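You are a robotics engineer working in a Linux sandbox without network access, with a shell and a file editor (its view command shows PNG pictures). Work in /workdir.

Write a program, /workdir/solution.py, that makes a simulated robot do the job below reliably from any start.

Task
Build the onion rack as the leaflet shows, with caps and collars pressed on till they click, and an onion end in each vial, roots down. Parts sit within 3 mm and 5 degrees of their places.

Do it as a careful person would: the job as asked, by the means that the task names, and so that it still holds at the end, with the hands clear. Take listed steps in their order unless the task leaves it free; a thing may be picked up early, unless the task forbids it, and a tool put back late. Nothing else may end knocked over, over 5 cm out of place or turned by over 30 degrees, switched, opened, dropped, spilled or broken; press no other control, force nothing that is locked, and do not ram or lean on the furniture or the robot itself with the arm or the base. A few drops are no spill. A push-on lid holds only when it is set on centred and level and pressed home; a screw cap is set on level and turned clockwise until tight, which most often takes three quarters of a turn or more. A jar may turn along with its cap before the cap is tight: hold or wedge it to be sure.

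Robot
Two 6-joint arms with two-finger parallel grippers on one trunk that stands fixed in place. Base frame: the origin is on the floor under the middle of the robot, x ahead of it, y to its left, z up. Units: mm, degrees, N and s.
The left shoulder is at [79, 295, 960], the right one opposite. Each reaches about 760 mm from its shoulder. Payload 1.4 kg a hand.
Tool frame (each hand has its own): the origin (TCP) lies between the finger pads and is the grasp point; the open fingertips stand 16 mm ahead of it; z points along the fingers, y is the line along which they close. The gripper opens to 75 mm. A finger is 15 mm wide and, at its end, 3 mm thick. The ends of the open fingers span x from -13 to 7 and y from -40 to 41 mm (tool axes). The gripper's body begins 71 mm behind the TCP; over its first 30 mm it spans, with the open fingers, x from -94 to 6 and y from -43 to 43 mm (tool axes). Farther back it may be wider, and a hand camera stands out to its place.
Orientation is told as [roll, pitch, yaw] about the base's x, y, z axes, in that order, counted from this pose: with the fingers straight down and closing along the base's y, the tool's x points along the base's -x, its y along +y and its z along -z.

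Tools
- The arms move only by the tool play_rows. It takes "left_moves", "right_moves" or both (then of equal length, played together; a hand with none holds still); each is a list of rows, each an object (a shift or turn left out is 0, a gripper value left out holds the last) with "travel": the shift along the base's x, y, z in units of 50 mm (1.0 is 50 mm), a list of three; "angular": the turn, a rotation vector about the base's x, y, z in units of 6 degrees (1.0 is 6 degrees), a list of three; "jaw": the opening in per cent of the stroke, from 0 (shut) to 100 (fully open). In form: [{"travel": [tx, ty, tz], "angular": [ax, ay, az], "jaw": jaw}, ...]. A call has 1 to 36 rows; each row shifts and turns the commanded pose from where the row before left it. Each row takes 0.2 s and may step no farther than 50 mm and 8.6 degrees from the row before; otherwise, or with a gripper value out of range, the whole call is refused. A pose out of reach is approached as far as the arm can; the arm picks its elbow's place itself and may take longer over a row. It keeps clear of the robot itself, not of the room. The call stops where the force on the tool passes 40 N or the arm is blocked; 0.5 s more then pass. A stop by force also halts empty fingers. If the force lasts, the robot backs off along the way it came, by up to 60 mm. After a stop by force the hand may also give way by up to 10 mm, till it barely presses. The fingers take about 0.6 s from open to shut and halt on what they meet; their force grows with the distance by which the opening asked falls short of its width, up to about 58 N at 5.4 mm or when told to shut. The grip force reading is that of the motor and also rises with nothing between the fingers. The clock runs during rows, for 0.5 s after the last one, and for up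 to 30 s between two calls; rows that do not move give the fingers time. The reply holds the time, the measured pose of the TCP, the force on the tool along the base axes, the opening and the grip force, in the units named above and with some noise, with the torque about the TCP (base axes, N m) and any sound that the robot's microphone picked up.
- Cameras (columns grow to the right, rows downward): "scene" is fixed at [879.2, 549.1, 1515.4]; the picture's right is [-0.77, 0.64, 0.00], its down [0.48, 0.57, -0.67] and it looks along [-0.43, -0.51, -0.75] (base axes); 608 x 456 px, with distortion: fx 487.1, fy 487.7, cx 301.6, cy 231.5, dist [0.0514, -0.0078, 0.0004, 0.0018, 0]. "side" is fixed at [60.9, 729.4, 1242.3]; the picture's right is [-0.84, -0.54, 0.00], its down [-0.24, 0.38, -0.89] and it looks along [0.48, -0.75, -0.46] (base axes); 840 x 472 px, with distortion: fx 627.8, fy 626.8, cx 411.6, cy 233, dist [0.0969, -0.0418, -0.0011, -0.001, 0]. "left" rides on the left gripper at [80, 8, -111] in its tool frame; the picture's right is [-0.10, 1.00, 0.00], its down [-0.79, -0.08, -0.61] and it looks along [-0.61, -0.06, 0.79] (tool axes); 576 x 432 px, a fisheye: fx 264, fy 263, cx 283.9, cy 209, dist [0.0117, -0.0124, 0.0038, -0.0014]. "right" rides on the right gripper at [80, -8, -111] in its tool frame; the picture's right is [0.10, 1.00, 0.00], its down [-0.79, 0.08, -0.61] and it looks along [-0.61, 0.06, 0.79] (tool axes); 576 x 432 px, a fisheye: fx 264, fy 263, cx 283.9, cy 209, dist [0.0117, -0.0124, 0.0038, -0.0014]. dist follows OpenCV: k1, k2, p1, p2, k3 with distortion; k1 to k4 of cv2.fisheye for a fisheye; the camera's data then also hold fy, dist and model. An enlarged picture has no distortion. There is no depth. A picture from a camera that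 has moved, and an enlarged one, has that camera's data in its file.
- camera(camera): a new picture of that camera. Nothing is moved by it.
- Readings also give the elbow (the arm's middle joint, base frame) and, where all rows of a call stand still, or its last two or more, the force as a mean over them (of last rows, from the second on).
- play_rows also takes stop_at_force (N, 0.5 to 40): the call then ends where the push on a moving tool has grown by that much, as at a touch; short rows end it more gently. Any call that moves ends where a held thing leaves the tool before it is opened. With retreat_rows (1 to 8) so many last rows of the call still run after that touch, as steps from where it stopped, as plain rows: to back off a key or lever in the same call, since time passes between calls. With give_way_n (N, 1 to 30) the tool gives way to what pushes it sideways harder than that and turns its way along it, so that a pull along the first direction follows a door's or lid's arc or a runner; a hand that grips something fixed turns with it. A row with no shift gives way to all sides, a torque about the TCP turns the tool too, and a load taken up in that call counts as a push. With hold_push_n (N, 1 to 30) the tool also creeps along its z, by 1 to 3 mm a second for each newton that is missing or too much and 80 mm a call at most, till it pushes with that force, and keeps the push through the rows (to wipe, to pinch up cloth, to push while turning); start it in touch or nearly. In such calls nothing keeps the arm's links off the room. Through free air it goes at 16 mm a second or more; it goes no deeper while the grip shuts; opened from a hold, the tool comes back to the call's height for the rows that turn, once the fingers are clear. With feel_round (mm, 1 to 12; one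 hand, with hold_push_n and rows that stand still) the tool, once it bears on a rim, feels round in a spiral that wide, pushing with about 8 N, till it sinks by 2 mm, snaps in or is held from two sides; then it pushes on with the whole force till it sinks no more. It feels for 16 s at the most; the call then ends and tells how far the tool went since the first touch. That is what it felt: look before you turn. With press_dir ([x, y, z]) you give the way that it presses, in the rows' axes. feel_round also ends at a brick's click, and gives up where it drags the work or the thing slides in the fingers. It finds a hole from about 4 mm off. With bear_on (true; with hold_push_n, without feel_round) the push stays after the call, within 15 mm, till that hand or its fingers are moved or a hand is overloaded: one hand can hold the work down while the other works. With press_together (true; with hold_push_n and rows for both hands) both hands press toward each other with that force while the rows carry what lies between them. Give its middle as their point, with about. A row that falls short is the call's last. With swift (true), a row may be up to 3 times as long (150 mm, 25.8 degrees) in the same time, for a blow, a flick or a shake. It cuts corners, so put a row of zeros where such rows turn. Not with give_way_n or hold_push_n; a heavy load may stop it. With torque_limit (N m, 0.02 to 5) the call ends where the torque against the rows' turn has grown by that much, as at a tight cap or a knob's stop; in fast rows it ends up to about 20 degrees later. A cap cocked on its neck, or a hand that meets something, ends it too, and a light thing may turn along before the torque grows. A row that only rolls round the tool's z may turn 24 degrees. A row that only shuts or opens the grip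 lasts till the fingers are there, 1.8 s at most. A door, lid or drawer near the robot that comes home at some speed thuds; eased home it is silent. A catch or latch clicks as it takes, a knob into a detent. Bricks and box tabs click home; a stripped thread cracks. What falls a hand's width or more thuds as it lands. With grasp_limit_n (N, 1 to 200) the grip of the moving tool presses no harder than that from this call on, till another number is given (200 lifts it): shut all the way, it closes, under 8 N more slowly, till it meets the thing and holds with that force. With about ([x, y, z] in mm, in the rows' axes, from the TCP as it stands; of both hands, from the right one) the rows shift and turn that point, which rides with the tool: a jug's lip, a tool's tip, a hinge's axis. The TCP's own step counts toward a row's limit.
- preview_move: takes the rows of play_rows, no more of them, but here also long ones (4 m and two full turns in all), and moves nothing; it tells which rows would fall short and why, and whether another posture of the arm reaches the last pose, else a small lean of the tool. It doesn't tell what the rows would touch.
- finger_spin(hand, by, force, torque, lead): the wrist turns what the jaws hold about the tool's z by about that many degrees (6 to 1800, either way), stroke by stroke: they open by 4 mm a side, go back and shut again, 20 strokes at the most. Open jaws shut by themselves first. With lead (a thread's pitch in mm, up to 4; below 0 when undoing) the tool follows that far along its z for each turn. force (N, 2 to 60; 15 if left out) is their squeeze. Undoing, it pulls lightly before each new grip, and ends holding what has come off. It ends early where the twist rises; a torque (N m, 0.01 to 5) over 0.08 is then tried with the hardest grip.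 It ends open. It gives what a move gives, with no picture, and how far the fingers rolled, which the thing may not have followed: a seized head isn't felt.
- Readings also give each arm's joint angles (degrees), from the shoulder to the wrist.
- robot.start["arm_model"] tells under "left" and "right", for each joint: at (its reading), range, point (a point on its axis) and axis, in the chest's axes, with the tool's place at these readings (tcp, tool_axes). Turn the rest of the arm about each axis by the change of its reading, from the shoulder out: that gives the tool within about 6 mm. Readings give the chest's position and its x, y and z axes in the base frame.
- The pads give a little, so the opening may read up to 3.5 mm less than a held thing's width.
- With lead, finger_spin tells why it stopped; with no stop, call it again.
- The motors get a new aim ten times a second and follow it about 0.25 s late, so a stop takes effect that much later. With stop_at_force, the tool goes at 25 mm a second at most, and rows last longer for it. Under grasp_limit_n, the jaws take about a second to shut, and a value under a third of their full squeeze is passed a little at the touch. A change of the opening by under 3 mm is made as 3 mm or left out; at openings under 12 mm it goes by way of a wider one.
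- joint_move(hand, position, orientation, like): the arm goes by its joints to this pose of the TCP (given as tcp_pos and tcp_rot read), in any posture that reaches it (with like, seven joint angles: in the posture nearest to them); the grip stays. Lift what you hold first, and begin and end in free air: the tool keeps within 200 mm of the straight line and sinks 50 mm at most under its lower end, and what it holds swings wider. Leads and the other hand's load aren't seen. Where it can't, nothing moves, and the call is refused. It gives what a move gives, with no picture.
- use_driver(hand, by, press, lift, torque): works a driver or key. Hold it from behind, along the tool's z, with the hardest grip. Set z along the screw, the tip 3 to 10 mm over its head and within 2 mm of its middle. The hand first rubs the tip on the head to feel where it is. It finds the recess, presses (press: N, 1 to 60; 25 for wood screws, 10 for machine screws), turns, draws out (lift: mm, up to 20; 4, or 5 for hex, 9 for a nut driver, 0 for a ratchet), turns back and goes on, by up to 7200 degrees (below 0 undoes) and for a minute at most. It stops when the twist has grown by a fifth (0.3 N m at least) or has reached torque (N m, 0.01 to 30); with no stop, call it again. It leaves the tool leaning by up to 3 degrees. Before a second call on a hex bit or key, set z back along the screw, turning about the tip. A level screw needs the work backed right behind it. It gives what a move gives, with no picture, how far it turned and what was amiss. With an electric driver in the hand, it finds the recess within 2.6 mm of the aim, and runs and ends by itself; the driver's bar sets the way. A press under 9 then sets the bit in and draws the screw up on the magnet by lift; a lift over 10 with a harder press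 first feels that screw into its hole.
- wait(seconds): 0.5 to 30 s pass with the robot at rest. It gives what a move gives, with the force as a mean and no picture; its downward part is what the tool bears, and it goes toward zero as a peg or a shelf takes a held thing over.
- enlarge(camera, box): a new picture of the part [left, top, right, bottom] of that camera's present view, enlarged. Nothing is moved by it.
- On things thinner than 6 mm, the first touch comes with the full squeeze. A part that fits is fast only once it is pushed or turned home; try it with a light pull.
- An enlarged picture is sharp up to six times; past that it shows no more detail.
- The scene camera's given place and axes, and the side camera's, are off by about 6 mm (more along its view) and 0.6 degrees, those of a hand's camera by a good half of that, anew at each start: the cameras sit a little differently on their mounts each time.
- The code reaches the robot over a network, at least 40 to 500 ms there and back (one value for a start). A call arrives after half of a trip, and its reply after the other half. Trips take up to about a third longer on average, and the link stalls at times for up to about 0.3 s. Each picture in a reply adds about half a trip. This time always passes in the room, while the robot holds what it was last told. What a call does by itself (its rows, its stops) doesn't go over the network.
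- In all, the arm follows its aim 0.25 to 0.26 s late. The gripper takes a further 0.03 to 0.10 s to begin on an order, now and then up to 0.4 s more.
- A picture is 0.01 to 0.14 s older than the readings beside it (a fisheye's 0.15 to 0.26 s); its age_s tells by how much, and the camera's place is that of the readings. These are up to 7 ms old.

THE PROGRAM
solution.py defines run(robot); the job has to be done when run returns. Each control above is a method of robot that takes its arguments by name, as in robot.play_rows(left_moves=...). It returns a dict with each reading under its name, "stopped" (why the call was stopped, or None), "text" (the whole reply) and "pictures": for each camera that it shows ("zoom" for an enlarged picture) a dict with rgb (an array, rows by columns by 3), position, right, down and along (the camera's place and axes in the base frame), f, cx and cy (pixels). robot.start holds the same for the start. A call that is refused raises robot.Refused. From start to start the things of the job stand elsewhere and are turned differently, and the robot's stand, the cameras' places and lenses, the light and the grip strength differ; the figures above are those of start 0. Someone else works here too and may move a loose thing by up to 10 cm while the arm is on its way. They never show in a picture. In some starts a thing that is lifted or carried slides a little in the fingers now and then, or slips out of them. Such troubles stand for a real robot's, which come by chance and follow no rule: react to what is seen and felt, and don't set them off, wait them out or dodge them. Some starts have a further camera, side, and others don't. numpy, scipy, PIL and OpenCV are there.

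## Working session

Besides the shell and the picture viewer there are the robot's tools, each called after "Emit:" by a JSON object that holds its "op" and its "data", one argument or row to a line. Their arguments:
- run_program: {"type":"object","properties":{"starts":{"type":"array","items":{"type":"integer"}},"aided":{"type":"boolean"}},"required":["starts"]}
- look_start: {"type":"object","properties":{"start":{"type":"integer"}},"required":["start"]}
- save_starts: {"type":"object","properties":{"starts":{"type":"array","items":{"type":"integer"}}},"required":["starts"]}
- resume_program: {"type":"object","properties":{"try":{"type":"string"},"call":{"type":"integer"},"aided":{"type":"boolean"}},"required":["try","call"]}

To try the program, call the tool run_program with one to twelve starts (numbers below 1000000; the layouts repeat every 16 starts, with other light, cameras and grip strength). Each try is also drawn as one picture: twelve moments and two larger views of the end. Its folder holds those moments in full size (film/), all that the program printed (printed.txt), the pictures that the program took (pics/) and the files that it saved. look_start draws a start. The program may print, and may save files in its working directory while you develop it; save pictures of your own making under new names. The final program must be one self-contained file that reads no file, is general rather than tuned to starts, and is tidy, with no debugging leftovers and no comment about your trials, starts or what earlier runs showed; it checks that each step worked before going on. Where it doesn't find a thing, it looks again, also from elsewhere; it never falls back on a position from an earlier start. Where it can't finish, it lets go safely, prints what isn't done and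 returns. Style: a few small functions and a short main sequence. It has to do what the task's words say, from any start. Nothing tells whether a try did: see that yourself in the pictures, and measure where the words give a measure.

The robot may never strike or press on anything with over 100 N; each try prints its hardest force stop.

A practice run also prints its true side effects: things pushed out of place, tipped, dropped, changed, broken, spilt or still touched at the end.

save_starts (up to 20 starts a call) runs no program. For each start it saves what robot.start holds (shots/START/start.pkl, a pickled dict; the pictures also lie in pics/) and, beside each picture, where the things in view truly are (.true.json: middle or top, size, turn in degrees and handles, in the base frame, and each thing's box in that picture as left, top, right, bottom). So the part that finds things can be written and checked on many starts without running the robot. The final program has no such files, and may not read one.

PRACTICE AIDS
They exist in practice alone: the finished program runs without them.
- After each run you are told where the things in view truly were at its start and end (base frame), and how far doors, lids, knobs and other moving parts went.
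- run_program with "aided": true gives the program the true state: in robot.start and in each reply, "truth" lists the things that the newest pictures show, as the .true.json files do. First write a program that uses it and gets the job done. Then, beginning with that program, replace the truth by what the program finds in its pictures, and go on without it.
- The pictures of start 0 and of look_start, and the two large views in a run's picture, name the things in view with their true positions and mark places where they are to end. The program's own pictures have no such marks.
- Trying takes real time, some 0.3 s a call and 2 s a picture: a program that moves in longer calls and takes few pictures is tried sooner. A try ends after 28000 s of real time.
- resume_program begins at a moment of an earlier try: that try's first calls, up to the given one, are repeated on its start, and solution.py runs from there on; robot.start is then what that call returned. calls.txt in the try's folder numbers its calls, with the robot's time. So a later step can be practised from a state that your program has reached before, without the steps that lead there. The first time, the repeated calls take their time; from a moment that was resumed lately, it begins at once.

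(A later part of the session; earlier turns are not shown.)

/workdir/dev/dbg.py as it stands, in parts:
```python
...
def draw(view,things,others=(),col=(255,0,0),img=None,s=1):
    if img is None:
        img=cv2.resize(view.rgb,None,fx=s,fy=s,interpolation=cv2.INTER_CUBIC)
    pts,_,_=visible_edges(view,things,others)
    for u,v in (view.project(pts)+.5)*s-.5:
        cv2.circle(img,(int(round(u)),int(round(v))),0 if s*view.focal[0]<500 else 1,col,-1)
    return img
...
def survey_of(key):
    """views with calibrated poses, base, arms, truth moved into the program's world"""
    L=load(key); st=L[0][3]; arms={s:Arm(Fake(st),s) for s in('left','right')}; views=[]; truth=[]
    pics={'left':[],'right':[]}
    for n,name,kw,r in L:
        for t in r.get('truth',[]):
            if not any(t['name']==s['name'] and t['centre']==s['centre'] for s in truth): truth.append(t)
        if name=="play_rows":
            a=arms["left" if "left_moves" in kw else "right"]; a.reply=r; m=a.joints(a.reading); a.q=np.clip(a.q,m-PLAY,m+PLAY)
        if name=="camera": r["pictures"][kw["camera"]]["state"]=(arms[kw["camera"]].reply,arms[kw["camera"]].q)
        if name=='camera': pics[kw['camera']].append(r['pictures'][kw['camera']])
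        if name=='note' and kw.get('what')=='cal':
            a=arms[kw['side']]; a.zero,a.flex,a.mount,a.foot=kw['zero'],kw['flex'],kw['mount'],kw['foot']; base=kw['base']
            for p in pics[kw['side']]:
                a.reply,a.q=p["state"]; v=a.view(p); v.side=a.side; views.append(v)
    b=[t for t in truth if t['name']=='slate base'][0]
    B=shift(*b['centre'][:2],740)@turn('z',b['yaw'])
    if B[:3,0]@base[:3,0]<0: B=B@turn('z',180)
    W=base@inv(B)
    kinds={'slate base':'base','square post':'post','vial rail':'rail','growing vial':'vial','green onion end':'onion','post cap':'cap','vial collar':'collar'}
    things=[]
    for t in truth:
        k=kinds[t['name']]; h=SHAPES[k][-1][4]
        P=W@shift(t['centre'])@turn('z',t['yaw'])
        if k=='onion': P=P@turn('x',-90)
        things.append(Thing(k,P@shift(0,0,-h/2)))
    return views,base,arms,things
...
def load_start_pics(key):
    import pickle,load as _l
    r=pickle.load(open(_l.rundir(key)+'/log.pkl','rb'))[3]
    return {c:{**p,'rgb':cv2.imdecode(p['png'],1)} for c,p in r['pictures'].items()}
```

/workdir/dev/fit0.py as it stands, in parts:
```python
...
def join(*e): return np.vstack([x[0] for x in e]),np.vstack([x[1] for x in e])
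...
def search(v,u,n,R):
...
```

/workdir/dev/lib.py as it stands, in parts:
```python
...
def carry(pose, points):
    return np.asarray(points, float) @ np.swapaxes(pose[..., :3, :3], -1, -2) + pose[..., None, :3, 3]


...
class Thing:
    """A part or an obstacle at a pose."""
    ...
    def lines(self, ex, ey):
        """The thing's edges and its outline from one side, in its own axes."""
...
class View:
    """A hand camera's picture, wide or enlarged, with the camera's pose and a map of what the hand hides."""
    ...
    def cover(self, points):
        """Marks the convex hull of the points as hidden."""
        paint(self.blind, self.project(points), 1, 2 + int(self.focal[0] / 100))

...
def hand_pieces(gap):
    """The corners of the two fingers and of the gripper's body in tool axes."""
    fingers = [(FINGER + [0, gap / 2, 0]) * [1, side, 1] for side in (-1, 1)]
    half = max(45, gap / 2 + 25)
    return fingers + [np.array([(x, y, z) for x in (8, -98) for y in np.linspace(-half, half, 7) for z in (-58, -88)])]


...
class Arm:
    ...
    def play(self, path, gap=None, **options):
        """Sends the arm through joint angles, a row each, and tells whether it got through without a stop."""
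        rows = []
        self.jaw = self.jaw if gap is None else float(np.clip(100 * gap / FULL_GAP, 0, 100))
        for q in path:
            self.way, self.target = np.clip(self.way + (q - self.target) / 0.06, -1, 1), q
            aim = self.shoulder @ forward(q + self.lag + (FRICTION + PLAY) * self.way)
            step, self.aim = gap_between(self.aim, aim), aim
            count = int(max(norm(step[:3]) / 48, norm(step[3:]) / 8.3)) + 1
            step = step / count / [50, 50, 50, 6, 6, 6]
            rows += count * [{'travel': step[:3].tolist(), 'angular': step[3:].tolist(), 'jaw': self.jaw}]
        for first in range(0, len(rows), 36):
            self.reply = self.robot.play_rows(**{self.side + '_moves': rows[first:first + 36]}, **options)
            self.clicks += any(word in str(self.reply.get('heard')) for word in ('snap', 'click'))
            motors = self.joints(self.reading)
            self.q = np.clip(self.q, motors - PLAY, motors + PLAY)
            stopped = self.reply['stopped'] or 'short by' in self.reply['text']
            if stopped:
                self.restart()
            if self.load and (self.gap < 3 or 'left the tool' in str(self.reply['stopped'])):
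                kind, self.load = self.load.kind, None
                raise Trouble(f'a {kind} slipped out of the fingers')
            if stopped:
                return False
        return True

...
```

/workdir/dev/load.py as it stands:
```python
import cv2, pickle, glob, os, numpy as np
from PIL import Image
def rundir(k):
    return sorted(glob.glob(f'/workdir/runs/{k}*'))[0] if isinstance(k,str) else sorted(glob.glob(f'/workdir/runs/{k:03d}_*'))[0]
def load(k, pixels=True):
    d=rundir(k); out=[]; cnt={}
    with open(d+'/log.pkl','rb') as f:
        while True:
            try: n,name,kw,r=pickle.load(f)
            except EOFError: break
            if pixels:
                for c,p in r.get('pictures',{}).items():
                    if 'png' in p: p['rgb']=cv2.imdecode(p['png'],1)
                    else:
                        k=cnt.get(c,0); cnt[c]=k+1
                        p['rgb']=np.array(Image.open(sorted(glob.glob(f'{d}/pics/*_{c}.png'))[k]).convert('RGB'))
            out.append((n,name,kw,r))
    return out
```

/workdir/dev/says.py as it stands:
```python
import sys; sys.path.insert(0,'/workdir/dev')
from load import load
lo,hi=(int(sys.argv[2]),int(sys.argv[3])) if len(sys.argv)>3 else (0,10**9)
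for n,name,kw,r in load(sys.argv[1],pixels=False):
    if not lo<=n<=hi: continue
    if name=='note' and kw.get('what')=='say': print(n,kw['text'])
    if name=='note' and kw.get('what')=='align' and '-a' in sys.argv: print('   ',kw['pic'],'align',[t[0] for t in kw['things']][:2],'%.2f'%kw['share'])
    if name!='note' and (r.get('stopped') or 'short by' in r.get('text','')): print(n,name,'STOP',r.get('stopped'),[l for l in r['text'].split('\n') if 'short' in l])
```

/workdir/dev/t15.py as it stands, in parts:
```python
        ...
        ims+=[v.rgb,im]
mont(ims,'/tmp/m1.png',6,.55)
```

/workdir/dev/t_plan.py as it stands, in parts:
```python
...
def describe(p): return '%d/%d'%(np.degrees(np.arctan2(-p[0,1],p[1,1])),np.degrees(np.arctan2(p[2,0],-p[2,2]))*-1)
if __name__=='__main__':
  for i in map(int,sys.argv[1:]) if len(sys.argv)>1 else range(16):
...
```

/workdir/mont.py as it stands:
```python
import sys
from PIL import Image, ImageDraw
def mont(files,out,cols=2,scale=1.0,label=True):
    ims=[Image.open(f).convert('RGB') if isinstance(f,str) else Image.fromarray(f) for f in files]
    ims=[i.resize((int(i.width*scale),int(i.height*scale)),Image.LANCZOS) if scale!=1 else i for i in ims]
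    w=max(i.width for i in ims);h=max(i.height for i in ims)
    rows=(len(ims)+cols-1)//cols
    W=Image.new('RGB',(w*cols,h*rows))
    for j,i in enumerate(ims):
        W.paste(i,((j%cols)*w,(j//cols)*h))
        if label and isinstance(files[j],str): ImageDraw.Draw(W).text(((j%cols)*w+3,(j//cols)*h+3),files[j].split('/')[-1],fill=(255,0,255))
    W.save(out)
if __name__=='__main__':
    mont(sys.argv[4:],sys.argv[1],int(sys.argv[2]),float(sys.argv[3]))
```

View /workdir/runs/017_start33/film.png

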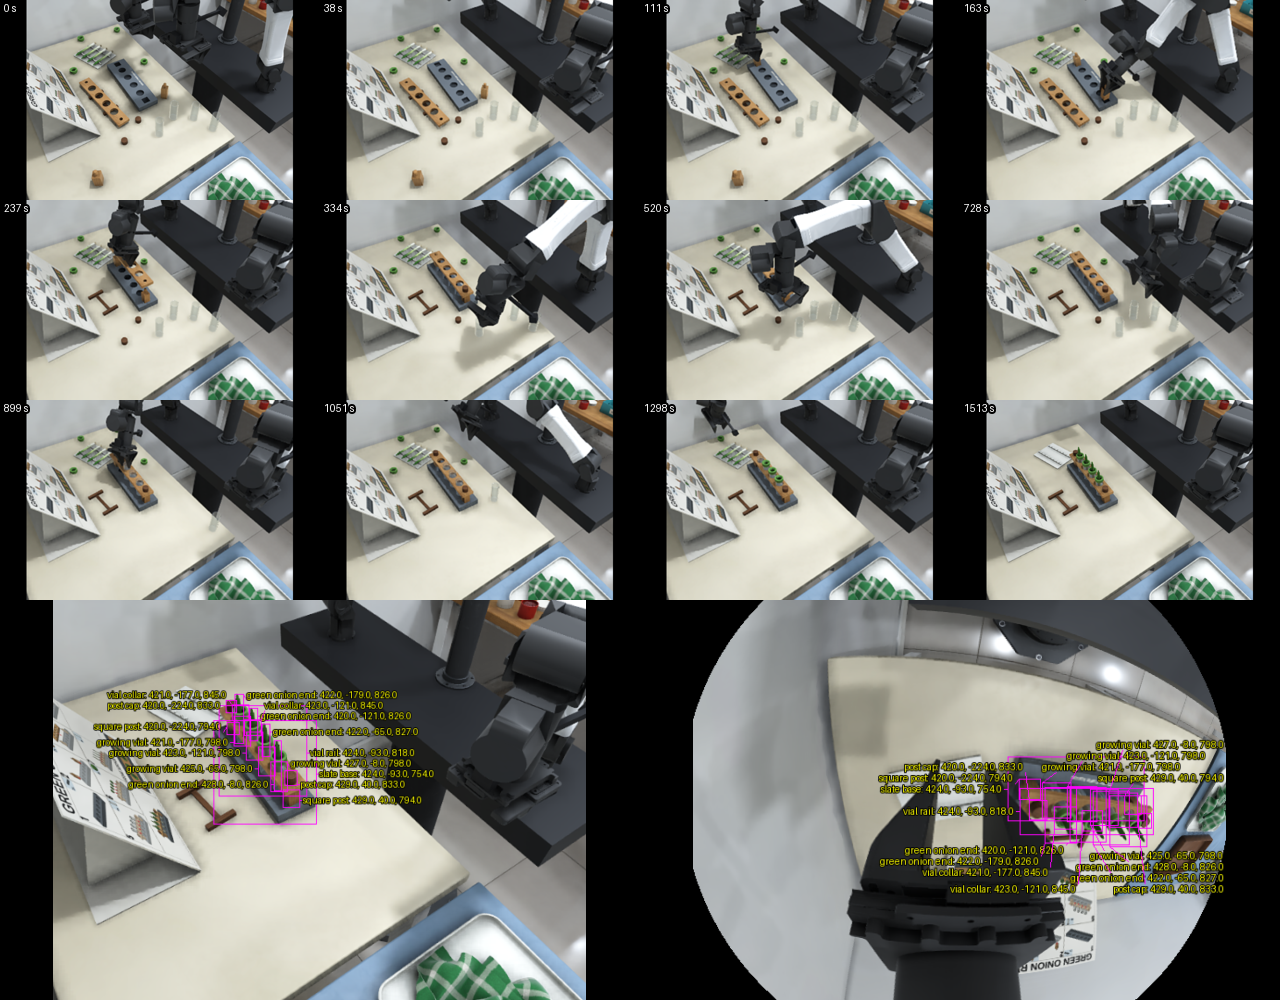

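```bash
cd /workdir/dev && cat > fits.py <<'EOF'
"""fits.py run calls(comma list or a-b) [cols scale] [-b]: draws the fits (blue before, red after) in the pictures of those calls"""
from dbg import *
import pickle
from load import rundir
def records(key):
    with open(rundir(key)+'/log.pkl','rb') as f:
        while True:
            try: yield pickle.load(f)
            except EOFError: return
def show(key,want):
    pics={}; ims={}; notes={}
    for n,name,kw,r in records(key):
        if name in('camera','enlarge') and n in want:
            pics[n]=p=list(r['pictures'].values())[0]; p['rgb']=cv2.imdecode(p['png'],1); ims[n]=p['rgb'].copy(); cv2.putText(ims[n],key[-2:]+':'+str(n),(4,20),0,.7,(255,0,255),2)
        if name=='note' and kw.get('what')=='align' and kw['pic'] in pics:
            N=notes.setdefault(kw['pic'],{}); k=kw['things'][0][0]
            if k not in N or kw['share']-.12>N[k]['share']: N[k]=kw
    for n,N in notes.items():
        for line,(k,kw) in enumerate(N.items()):
            v=View(pics[n]); v.pose=kw['pose']
            for piece in hand_pieces(kw['gap']): v.cover(carry(kw['tool'],piece))
            oth=[Thing(*t) for t in kw['others']]
            try:
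                if '-b' in sys.argv: draw(v,[Thing(*t) for t in kw['things']],oth,(0,80,255),ims[n])
                draw(v,[Thing(k_,kw['move']@p,s) for k_,p,s in kw['things']],oth,(255,0,0) if line==0 else (255,255,0),ims[n])
            except Exception as e: print(e)
            cv2.putText(ims[n],'%s %.2f'%(k,kw['share']),(4,42+22*line),0,.7,(255,0,255),2)
    return list(ims.values())
if __name__=='__main__':
    ims=[]; a=[]
    for x in sys.argv[1:]:
        if ':' in x:
            key,calls=x.split(':'); want=set()
            for c in calls.split(','):
                lo,_,hi=c.partition('-'); want|=set(range(int(lo),int(hi or lo)+1))
            ims+=show(key,want)
        elif x[0]!='-': a.append(x)
    mont(ims,'/tmp/m1.png',int(a[0]) if a else 4,float(a[1]) if len(a)>1 else .8)
EOF
python3 fits.py 017_start33:64-76,159,450-461 4 0.9 -b
```

```text
(no output)
```

View /tmp/m1.png

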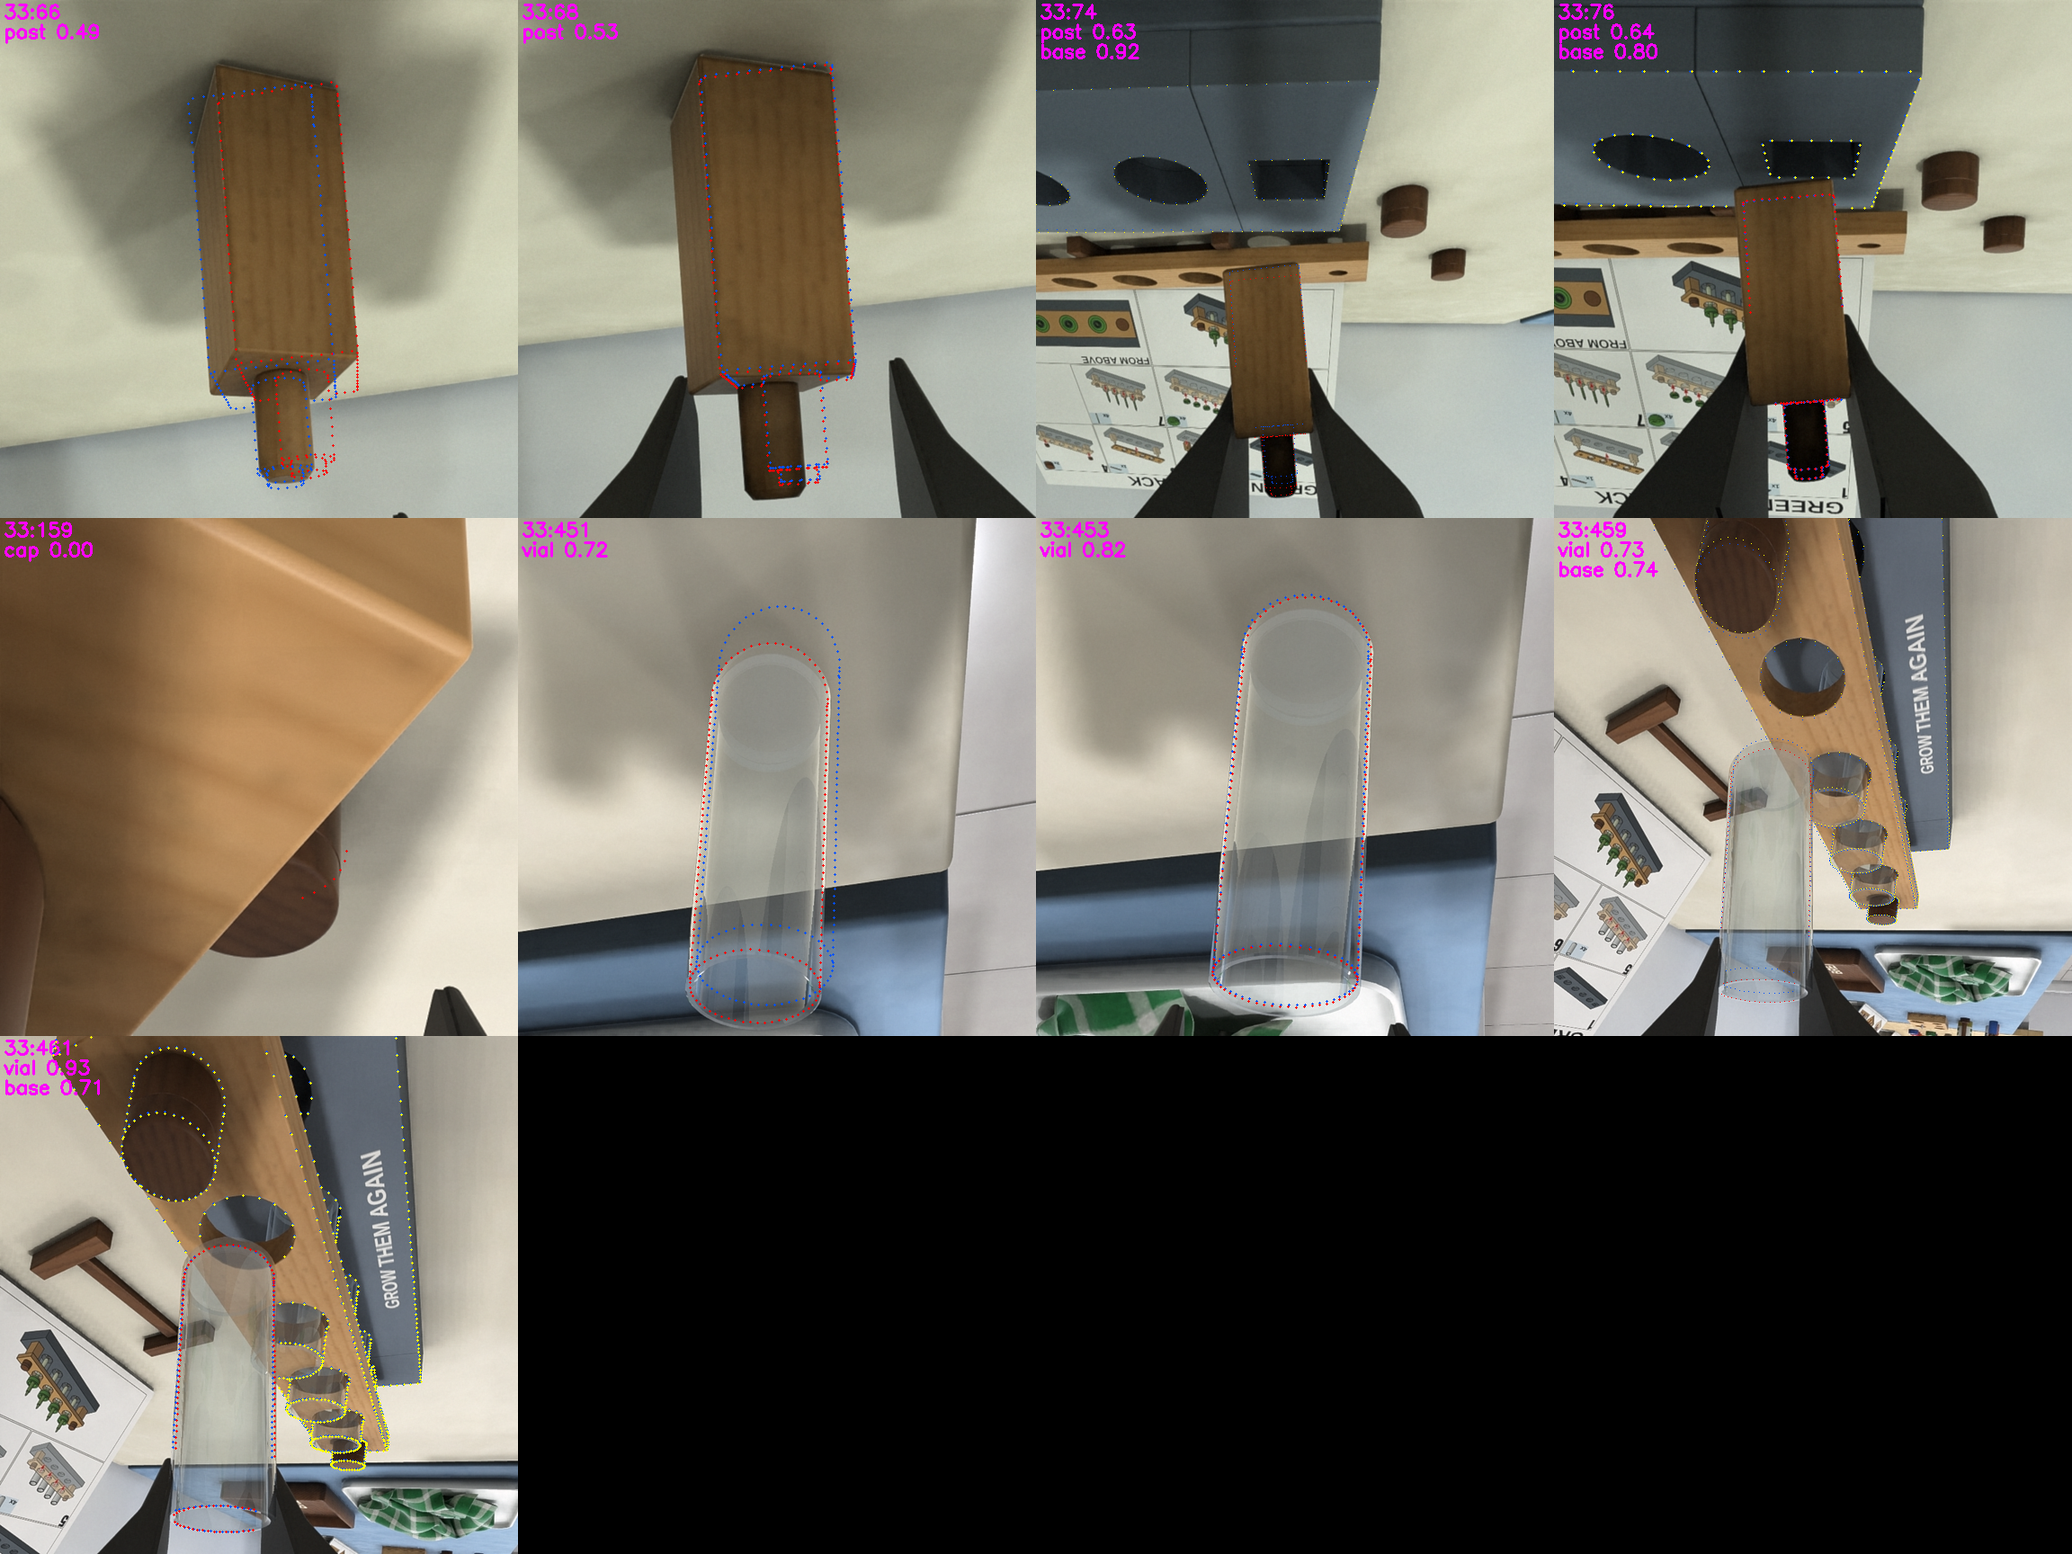

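```bash
cd /workdir/dev && cat > summ.py <<'EOF'
"""summ.py RUN [-all]: one line per move; only the moves that needed a retry unless -all"""
import sys,re,glob,pickle,os
def says(d):
    out=[]
    with open(d+'/log.pkl','rb') as f:
        while True:
            try: n,name,kw,r=pickle.load(f)
            except Exception: break
            if name=='note' and kw.get('what')=='say': out.append((n,kw['text']))
            elif name=='play_rows' and (r['stopped'] or 'short by' in r['text']): out.append((n,'STOP '+str(r['stopped'] or 'short')[:60]))
    return out
def cached(d):
    c=d+'/says.pkl'
    if not os.path.exists(c): pickle.dump(says(d),open(c,'wb'))
    return pickle.load(open(c,'rb'))
def true(t):
    m=re.search(r'true \(array\(\[(.*?)\]\), (\d+)',t)
    return '(%s;%s)'%(','.join('%.0f'%float(x) for x in m.group(1).split(',')),m.group(2)) if m else '()'
if __name__=='__main__':
  for d in sorted(glob.glob('/workdir/runs/%s*'%sys.argv[1])):
    print('==',d[-7:]); lines=[]
    for n,t in cached(d):
        w=t.split()
        if w[0]=='PLAN': lines.append('%d %s %s%s p%s'%(n,w[1],w[2][0],'' if w[3]=='final' else '*',re.search(r'pitch (\S+)',t).group(1)))
        elif not lines: continue
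        elif w[0]=='picked:': lines[-1]+=' pk%s g%s'%(re.search(r'share 0?(\S+)',t).group(1),re.search(r'gap (\d+)',t).group(1))
        elif w[0]=='sight': last=' s%s/%s%s'%(w[2].lstrip('0'),re.search(r'rack 0?(\S+)',t).group(1),true(t)); lines[-1]=re.sub(r' s\S+$','',lines[-1])+last
        elif w[0] in('enter','sink','press'):
            if w[1]=='False': lines[-1]+=' %s!%s'%(w[0][0].upper(),w[3])
            else: lines[-1]+=' '+w[0][0].upper()
        elif w[0]=='CHECK': lines[-1]+=' ok%s'%w[2].lstrip('0')
        elif w[0]=='set': lines[-1]+=' down'+true(t)
        elif w[0] in('TROUBLE','STOP'): lines[-1]+=' !%d:%s'%(n,'_'.join(w[1:])[:34])
    for l in lines:
        if '!' in l or '-all' in sys.argv: print(l[:260])
EOF
python3 summ.py 017
```

```text
== start32
101 cap l p18>18 pk.83 g22 !111:the_rack_is_not_where_it_was_seen s.84/.35(-1,-1,1;2) down(-2,-4,0;0)
156 cap l p18>18 pk.87 g22 !167:the_rack_is_not_where_it_was_seen s.84/.34(-2,-1,2;0) down(-3,-5,0;0)
212 cap l p18>18 pk.88 g22 !223:the_rack_is_not_where_it_was_seen s.84/.35(-1,-1,2;0) down(-6,-4,0;0)
268 cap l p18>18 pk.85 g22 !279:the_rack_is_not_where_it_was_seen s.82/.34(-1,-1,2;0) down(-5,-4,0;0)
324 cap l p18>18 pk.83 g22 !335:the_rack_is_not_where_it_was_seen s.83/.34(-1,-1,1;0) down(-5,-6,0;0)
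380 cap l p18>18 pk.87 g22 !391:the_rack_is_not_where_it_was_seen s.87/.35(-2,-2,2;0) down(-5,-3,0;0)
436 cap l p18>18 pk.84 g22 !447:the_rack_is_not_where_it_was_seen s.85/.35(-2,-1,2;0) down(-4,-5,0;0)
492 cap l p18>18 pk.86 g22 !503:the_rack_is_not_where_it_was_seen s.87/.32(-2,-1,1;0) !503:a_cap_could_not_be_put_in down(-5,-4,0;0)
== start33
63 post l p51>51 pk.53 g25 s.64/.80(-10,1,-2;7) E!14.7 s.70/.70(-6,1,-1;7) E!14.1 s.85/.85(-3,1,-1;8) E!11.5 s.82/.75(-3,1,-2;11) E S ok.83
156 cap r p27>27 !159:a_cap_is_not_where_it_was_seen
197 cap r p27>27 !201:a_cap_is_not_where_it_was_seen
239 cap r p27>27 !243:a_cap_is_not_where_it_was_seen
281 cap r p27>27 !285:a_cap_is_not_where_it_was_seen
323 cap r p27>27 !327:a_cap_is_not_where_it_was_seen
449 vial r p39>39 pk.82 g30 s.93/.71(-3,-6,1;8) E!67.6 s.79/.72(-4,-6,1;8) E!67.7 s.82/.73(-4,-6,1;8) E!67.1 s.76/.73(-4,-6,0;8) E!67.7 s.78/.75(-4,-6,1;8) E!67.7 !502:a_vial_does_not_go_into_its_place down(-4,-8,2;0)
568 collar l p21>21 pk.78 g32 s.77/.67() E!7.0 s.75/.67() E P ok.79
== start34
210 vial r p42>42 pk.66 g30 s.62/.71(-5,-3,6;10) !223:the_vial_cannot_be_put_in_as_it_no s.72/.62(-6,-4,0;8) down(0,-7,1;0)
332 collar l p30>30 pk.79 g32 s.85/.57(-1,2,2;0) E!4.5 s.86/.63(-0,2,1;9) E P ok.74
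387 onion r p0>90 pk.62 g10 s.82/.43(-1,-0,-2;1) !399:the_rack_is_not_where_it_was_seen s.87/.40(-0,-1,-2;1) down(7,3,0;91)
482 onion l p-6>84 pk.82 g10 !493:the_rack_is_not_where_it_was_seen s.88/.28(-8,7,-4;1) down(22,5,-0;91)
== start35
62 post l p36>36 pk.89 g25 s.82/.99(-1,0,-0;8) E!13.3 s.79/1.00(-1,1,-0;9) E S ok.80
113 cap l p21>21 !118:a_cap_is_not_where_it_was_seen
242 vial r p30>30 pk.86 g29 s.60/.60(-7,-3,3;9) E!65.8 s.54/.62(-7,-3,2;10) E!66.2 s.55/.65(-5,-2,1;9) E S ok.97
281 vial r p45>45 pk.86 g29 !291:the_vial_cannot_be_put_in_as_it_no s.66/.55(-4,-0,-2;9) down(-1,-2,-1;0)
357 collar r p15>15 pk.81 g32 s.73/.67(-0,0,-0;1) E!5.8 s.67/.70(1,0,-0;9) E P ok.84
410 collar l p27>27 pk.80 g32 s.78/.62(-3,-56,-20;0) E!5.2 s.83/.63(-7,-52,-22;0) E P ok.72
520 onion l p-6>84 !529:stopped_in_row_4_(left_hand):_the_ !529:a_onion_slipped_out_of_the_fingers
566 onion l p-6>84 pk.89 g9 !577:the_rack_is_not_where_it_was_seen s.88/.33(-2,3,1;1) down(4,-1,0;91)
622 onion l p-6>84 pk.91 g9 !633:the_rack_is_not_where_it_was_seen s.87/.37(-3,3,1;1) down(2,-2,-0;91)
678 onion l p-6>84 !681:a_onion_is_not_where_it_was_seen
718 onion l p-6>84 pk.91 g9 s.89/.41(-5,7,6;1) !731:the_rack_is_not_where_it_was_seen s.90/.39(-5,8,7;3) down(-12,-0,3;91)
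776 onion l p-6>84 !786:the_fingers_did_not_close_on_the_o
823 onion l p-6>84 !831:stopped_in_row_4_(left_hand):_the_ !833:the_fingers_did_not_close_on_the_o !833:a_onion_could_not_be_put_in
== start36
40 post l p12>12 pk.82 g25 s.65/.95(-1,-2,-2;8) E!14.0 s.67/.96(-1,-2,-2;10) E S ok.83
90 rail r p15>15 !100:the_fingers_did_not_close_on_the_r
138 rail r p15>15 !147:the_fingers_did_not_close_on_the_r
185 rail r p15>15 !194:the_fingers_did_not_close_on_the_r
298 vial l p15>15 pk.93 g30 s.77/.74(-4,5,3;7) E!66.4 s.76/.72(-5,5,3;7) E!65.5 s.79/.73(-4,5,3;7) E S ok.68
357 vial r p27>27 pk.87 g31 s.80/.63(-6,-3,2;8) E!66.2 s.87/.64(-6,-4,2;8) E S ok.99
387 vial r p33>33 pk.73 g28 s.66/.65(-13,-8,3;9) E!64.3 s.79/.65(-8,-6,2;8) E!68.0 s.66/.64(-11,-8,3;7) E!64.2 s.67/.64(-11,-8,3;7) E!64.6 s.72/.63(-9,-8,3;8) E!65.0 !440:a_vial_does_not_go_into_its_place down(-4,-15,1;0)
551 collar l p30>30 pk.71 g32 s.81/.55(-0,1,0;1) E!18.0 s.89/.66(-2,0,-0;9) E P ok.71
584 collar r p3>3 pk.79 g32 s.63/.82(-1,1,-1;1) E!7.4 s.60/.67(-2,1,-1;9) E P ok.77
== start37
65 post l p27>27 pk.87 g25 s.74/.98(2,-1,-3;6) E!21.1 s.72/.97(3,-1,-3;6) E S!6.6 s.57/.96(3,-0,-3;7) E!21.8 s.75/.98(2,-1,-3;7) E!10.6 s.75/.97(4,-0,-4;7) E!11.6 !122:a_post_does_not_go_into_its_place down(-2,4,0;0)
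188 rail r p45>45 !198:the_fingers_did_not_close_on_the_r
323 vial l p36>36 pk.90 g30 s.73/.56(-1,3,0;8) E S!12.2 s.70/.68(-3,5,1;11) E S ok.95
356 vial l p42>42 pk.46 g30 !366:the_vial_cannot_be_put_in_as_it_no s.61/.61(-2,2,2;8) down(-6,5,3;0)
540 onion r* p21>21 !549:the_fingers_did_not_close_on_the_o
603 onion r p-3>87 pk.88 g10 !612:stopped_in_row_8_(right_hand):_the !612:a_onion_slipped_out_of_the_fingers
670 onion r* p24>24 !672:a_onion_is_not_where_it_was_seen
706 onion r* p24>24 !708:a_onion_is_not_where_it_was_seen
== start38
40 post r p15>15 pk.86 g25 !50:the_rack_is_not_where_it_was_seen s.75/.20(12,-87,-1;8) down(15,-90,0;0)
116 post l p15>15 !126:the_fingers_did_not_close_on_the_p
228 cap l p30>30 !232:a_cap_is_not_where_it_was_seen
269 cap l p30>30 !272:a_cap_is_not_where_it_was_seen
332 vial l p3>3 pk.68 g30 s.76/.76(-5,2,4;8) E!65.9 s.76/.74(-4,2,6;6) E S ok.94
401 vial r p39>39 pk.71 g31 s.49/.58(-2,-4,3;8) E!64.7 !421:the_vial_cannot_be_put_in_as_it_no s.73/.63(-4,-6,0;5) down(-0,-5,4;0)
510 collar r p18>18 pk.75 g32 s.64/.59() E!5.9 s.57/.66() E!6.6 s.58/.56() E P ok.74
550 collar r p15>15 pk.76 g32 s.58/.62(1,2,-2;2) E!9.1 s.59/.53(1,1,-1;9) E!7.1 s.58/.58(0,1,-0;2) E P ok.75
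590 collar r p18>18 pk.75 g32 s.63/.70(12,-53,-13;0) E!7.3 s.61/.61(-11,53,-20;1) E P ok.75
621 onion r p-3>87 pk.71 g10 !631:the_rack_is_not_where_it_was_seen s.92/.33(1,5,-3;2) down(2,5,-0;91)
677 onion r p-3>87 !686:the_fingers_did_not_close_on_the_o
720 onion r p-3>87 pk.68 g10 !730:the_rack_is_not_where_it_was_seen s.90/.26(-1,4,-5;2) down(-3,7,0;91)
777 onion r p-3>87 pk.70 g10 !787:the_rack_is_not_where_it_was_seen s.92/.25(1,4,-4;2) down(-1,5,-0;91)
833 onion r p-3>87 pk.70 g10 !843:the_rack_is_not_where_it_was_seen s.92/.23(1,5,-4;2) down(-0,5,0;91)
929 onion r p-9>81 pk.69 g10 !939:the_rack_is_not_where_it_was_seen s.91/.30(1,8,-2;2) down(12,6,-0;91)
985 onion r p-6>84 !986:stopped_in_row_25_(right_hand):_th !986:the_right_arm_was_stopped_on_its_w !1002:short !1002:the_left_arm_was_stopped_on_its_wa !1017:short !1017:the_left_arm_was_stopped_on_its_wa !1032:short !1032:the_left_arm_was_stopped_on_its_wa !1
== start39
125 cap l p36>36 !127:a_cap_is_not_where_it_was_seen !162:no_hand_can_take_a_cap_to_its_plac !198:no_hand_can_take_a_cap_to_its_plac !234:no_hand_can_take_a_cap_to_its_plac !270:no_hand_can_take_a_cap_to_its_plac !306:no_hand_can_take_a_cap_to_its_plac !342:no
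```

```bash
cd /workdir/dev && python3 fits.py 017_start32:111 017_start34:390,392,397,399,493 017_start35:577,731 017_start38:631,730,939 017_start33:700-720 4 0.9 -b; python3 says.py 017_start35 500 840 | cut -c1-200 | grep -v STOCK
```

```text
503   CHECK onion 0.81 [ 0.   0.2  0.7 -2.  -1.9  0. ] true (array([1.9, 0. , 1.5]), 0)
503 PLAN onion right relay [ 604 -420  757] -> [365  50 748] cost 3.5 pitch 24>24 hold [-10.5   0.   75.3] t=1057 cpu 11
512   picked: moved [-9.5  0.3  9.1] share 0.96 gap 9.9 load [1.8 0.  0.6] true (array([11.4, -1.4, -9.1]), 91)
520   set down onion load 0.91 [ 0.3  1.8  5.2 -0.5 -1.2 -0.1] true (array([ 4.9, -7.3, -0.5]), 91)
520 PLAN onion left final [424  83 745] -> [ 498 -158  757] cost 8.8 pitch -6>84 hold [-12.9   0.   81.4] t=1119 cpu 1
529 play_rows STOP stopped in row 4 (left hand): the held thing left the tool; the commanded pose is now the measured one []
529 TROUBLE a onion slipped out of the fingers
566 PLAN onion left final [428  83 745] -> [ 495 -151  757] cost 8.8 pitch -6>84 hold [-12.9   0.   81.4] t=1220 cpu 1
575   picked: moved [-4.9 -2.2  6. ] share 0.89 gap 9.9 load [-1.5  0.  -0.8] true (array([ 3.5,  2.5, -4.6]), 91)
577 TROUBLE the rack is not where it was seen
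577   sight load 0.88 [-1.3 -0.7  6.2  0.  -2.6 -0.3] rack 0.33 [0. 0. 0.] tilt 3 true (array([-2.4,  2.8,  1. ]), 1)
585   set down onion load 0.86 [ 0.8  0.6 -5.8 -0.   2.5  0.2] true (array([ 3.9, -1.4,  0.5]), 91)
622 PLAN onion left final [427 201 744] -> [ 494 -151  757] cost 9.0 pitch -6>84 hold [-12.9   0.   81.4] t=1352 cpu 1
631   picked: moved [-2.1  0.7  7.5] share 0.91 gap 9.9 load [-2.   0.  -1.3] true (array([ 3.7, -2.6, -5.1]), 91)
633 TROUBLE the rack is not where it was seen
633   sight load 0.87 [-2.3 -0.2  6.1 -0.  -2.8 -0. ] rack 0.37 [0. 0. 0.] tilt 3 true (array([-2.9,  3.3,  1.3]), 1)
641   set down onion load 0.83 [ 0.5  0.6 -5.8 -0.   2.8  0.3] true (array([ 1.5, -2. , -0.5]), 91)
678 PLAN onion left final [426 198 745] -> [ 495 -151  757] cost 8.3 pitch -6>84 hold [-12.9   0.   81.4] t=1481 cpu 1
681 TROUBLE a onion is not where it was seen
718 PLAN onion left final [349 210 745] -> [ 495 -151  757] cost 7.9 pitch -6>84 hold [-11.4   0.   81.2] t=1569 cpu 1
727   picked: moved [-3.4 -0.5  4.7] share 0.91 gap 9.9 load [-0.9  0.   0.6] true (array([ 2.2, -1.9, -3.6]), 91)
729   sight load 0.89 [-1.9 -0.8  4.2  0.1 -2.  -0.4] rack 0.41 [-2.6  4.4  4.7] tilt 2 true (array([-5.3,  7. ,  6.3]), 1)
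731 TROUBLE the rack is not where it was seen
731   sight load 0.90 [-0.2 -0.1  0.8 -0.  -0.5 -0. ] rack 0.39 [ 0.  0. -0.] tilt 1 true (array([-5.1,  8.4,  6.7]), 3)
739   set down onion load 0.84 [ 0.4  0.7 -6.2 -0.   3.   0.3] true (array([-12.4,  -0.2,   2.9]), 91)
776 PLAN onion left final [427 198 745] -> [ 495 -152  757] cost 8.3 pitch -6>84 hold [-12.9   0.   81.4] t=1703 cpu 1
786 TROUBLE the fingers did not close on the onion
823 PLAN onion left final [428 202 745] -> [ 495 -152  757] cost 8.2 pitch -6>84 hold [-11.4   0.   81.2] t=1805 cpu 1
831 play_rows STOP stopped in row 4 (left hand): the held thing left the tool; the commanded pose is now the measured one []
833 TROUBLE the fingers did not close on the onion
833 TROUBLE a onion could not be put in
```

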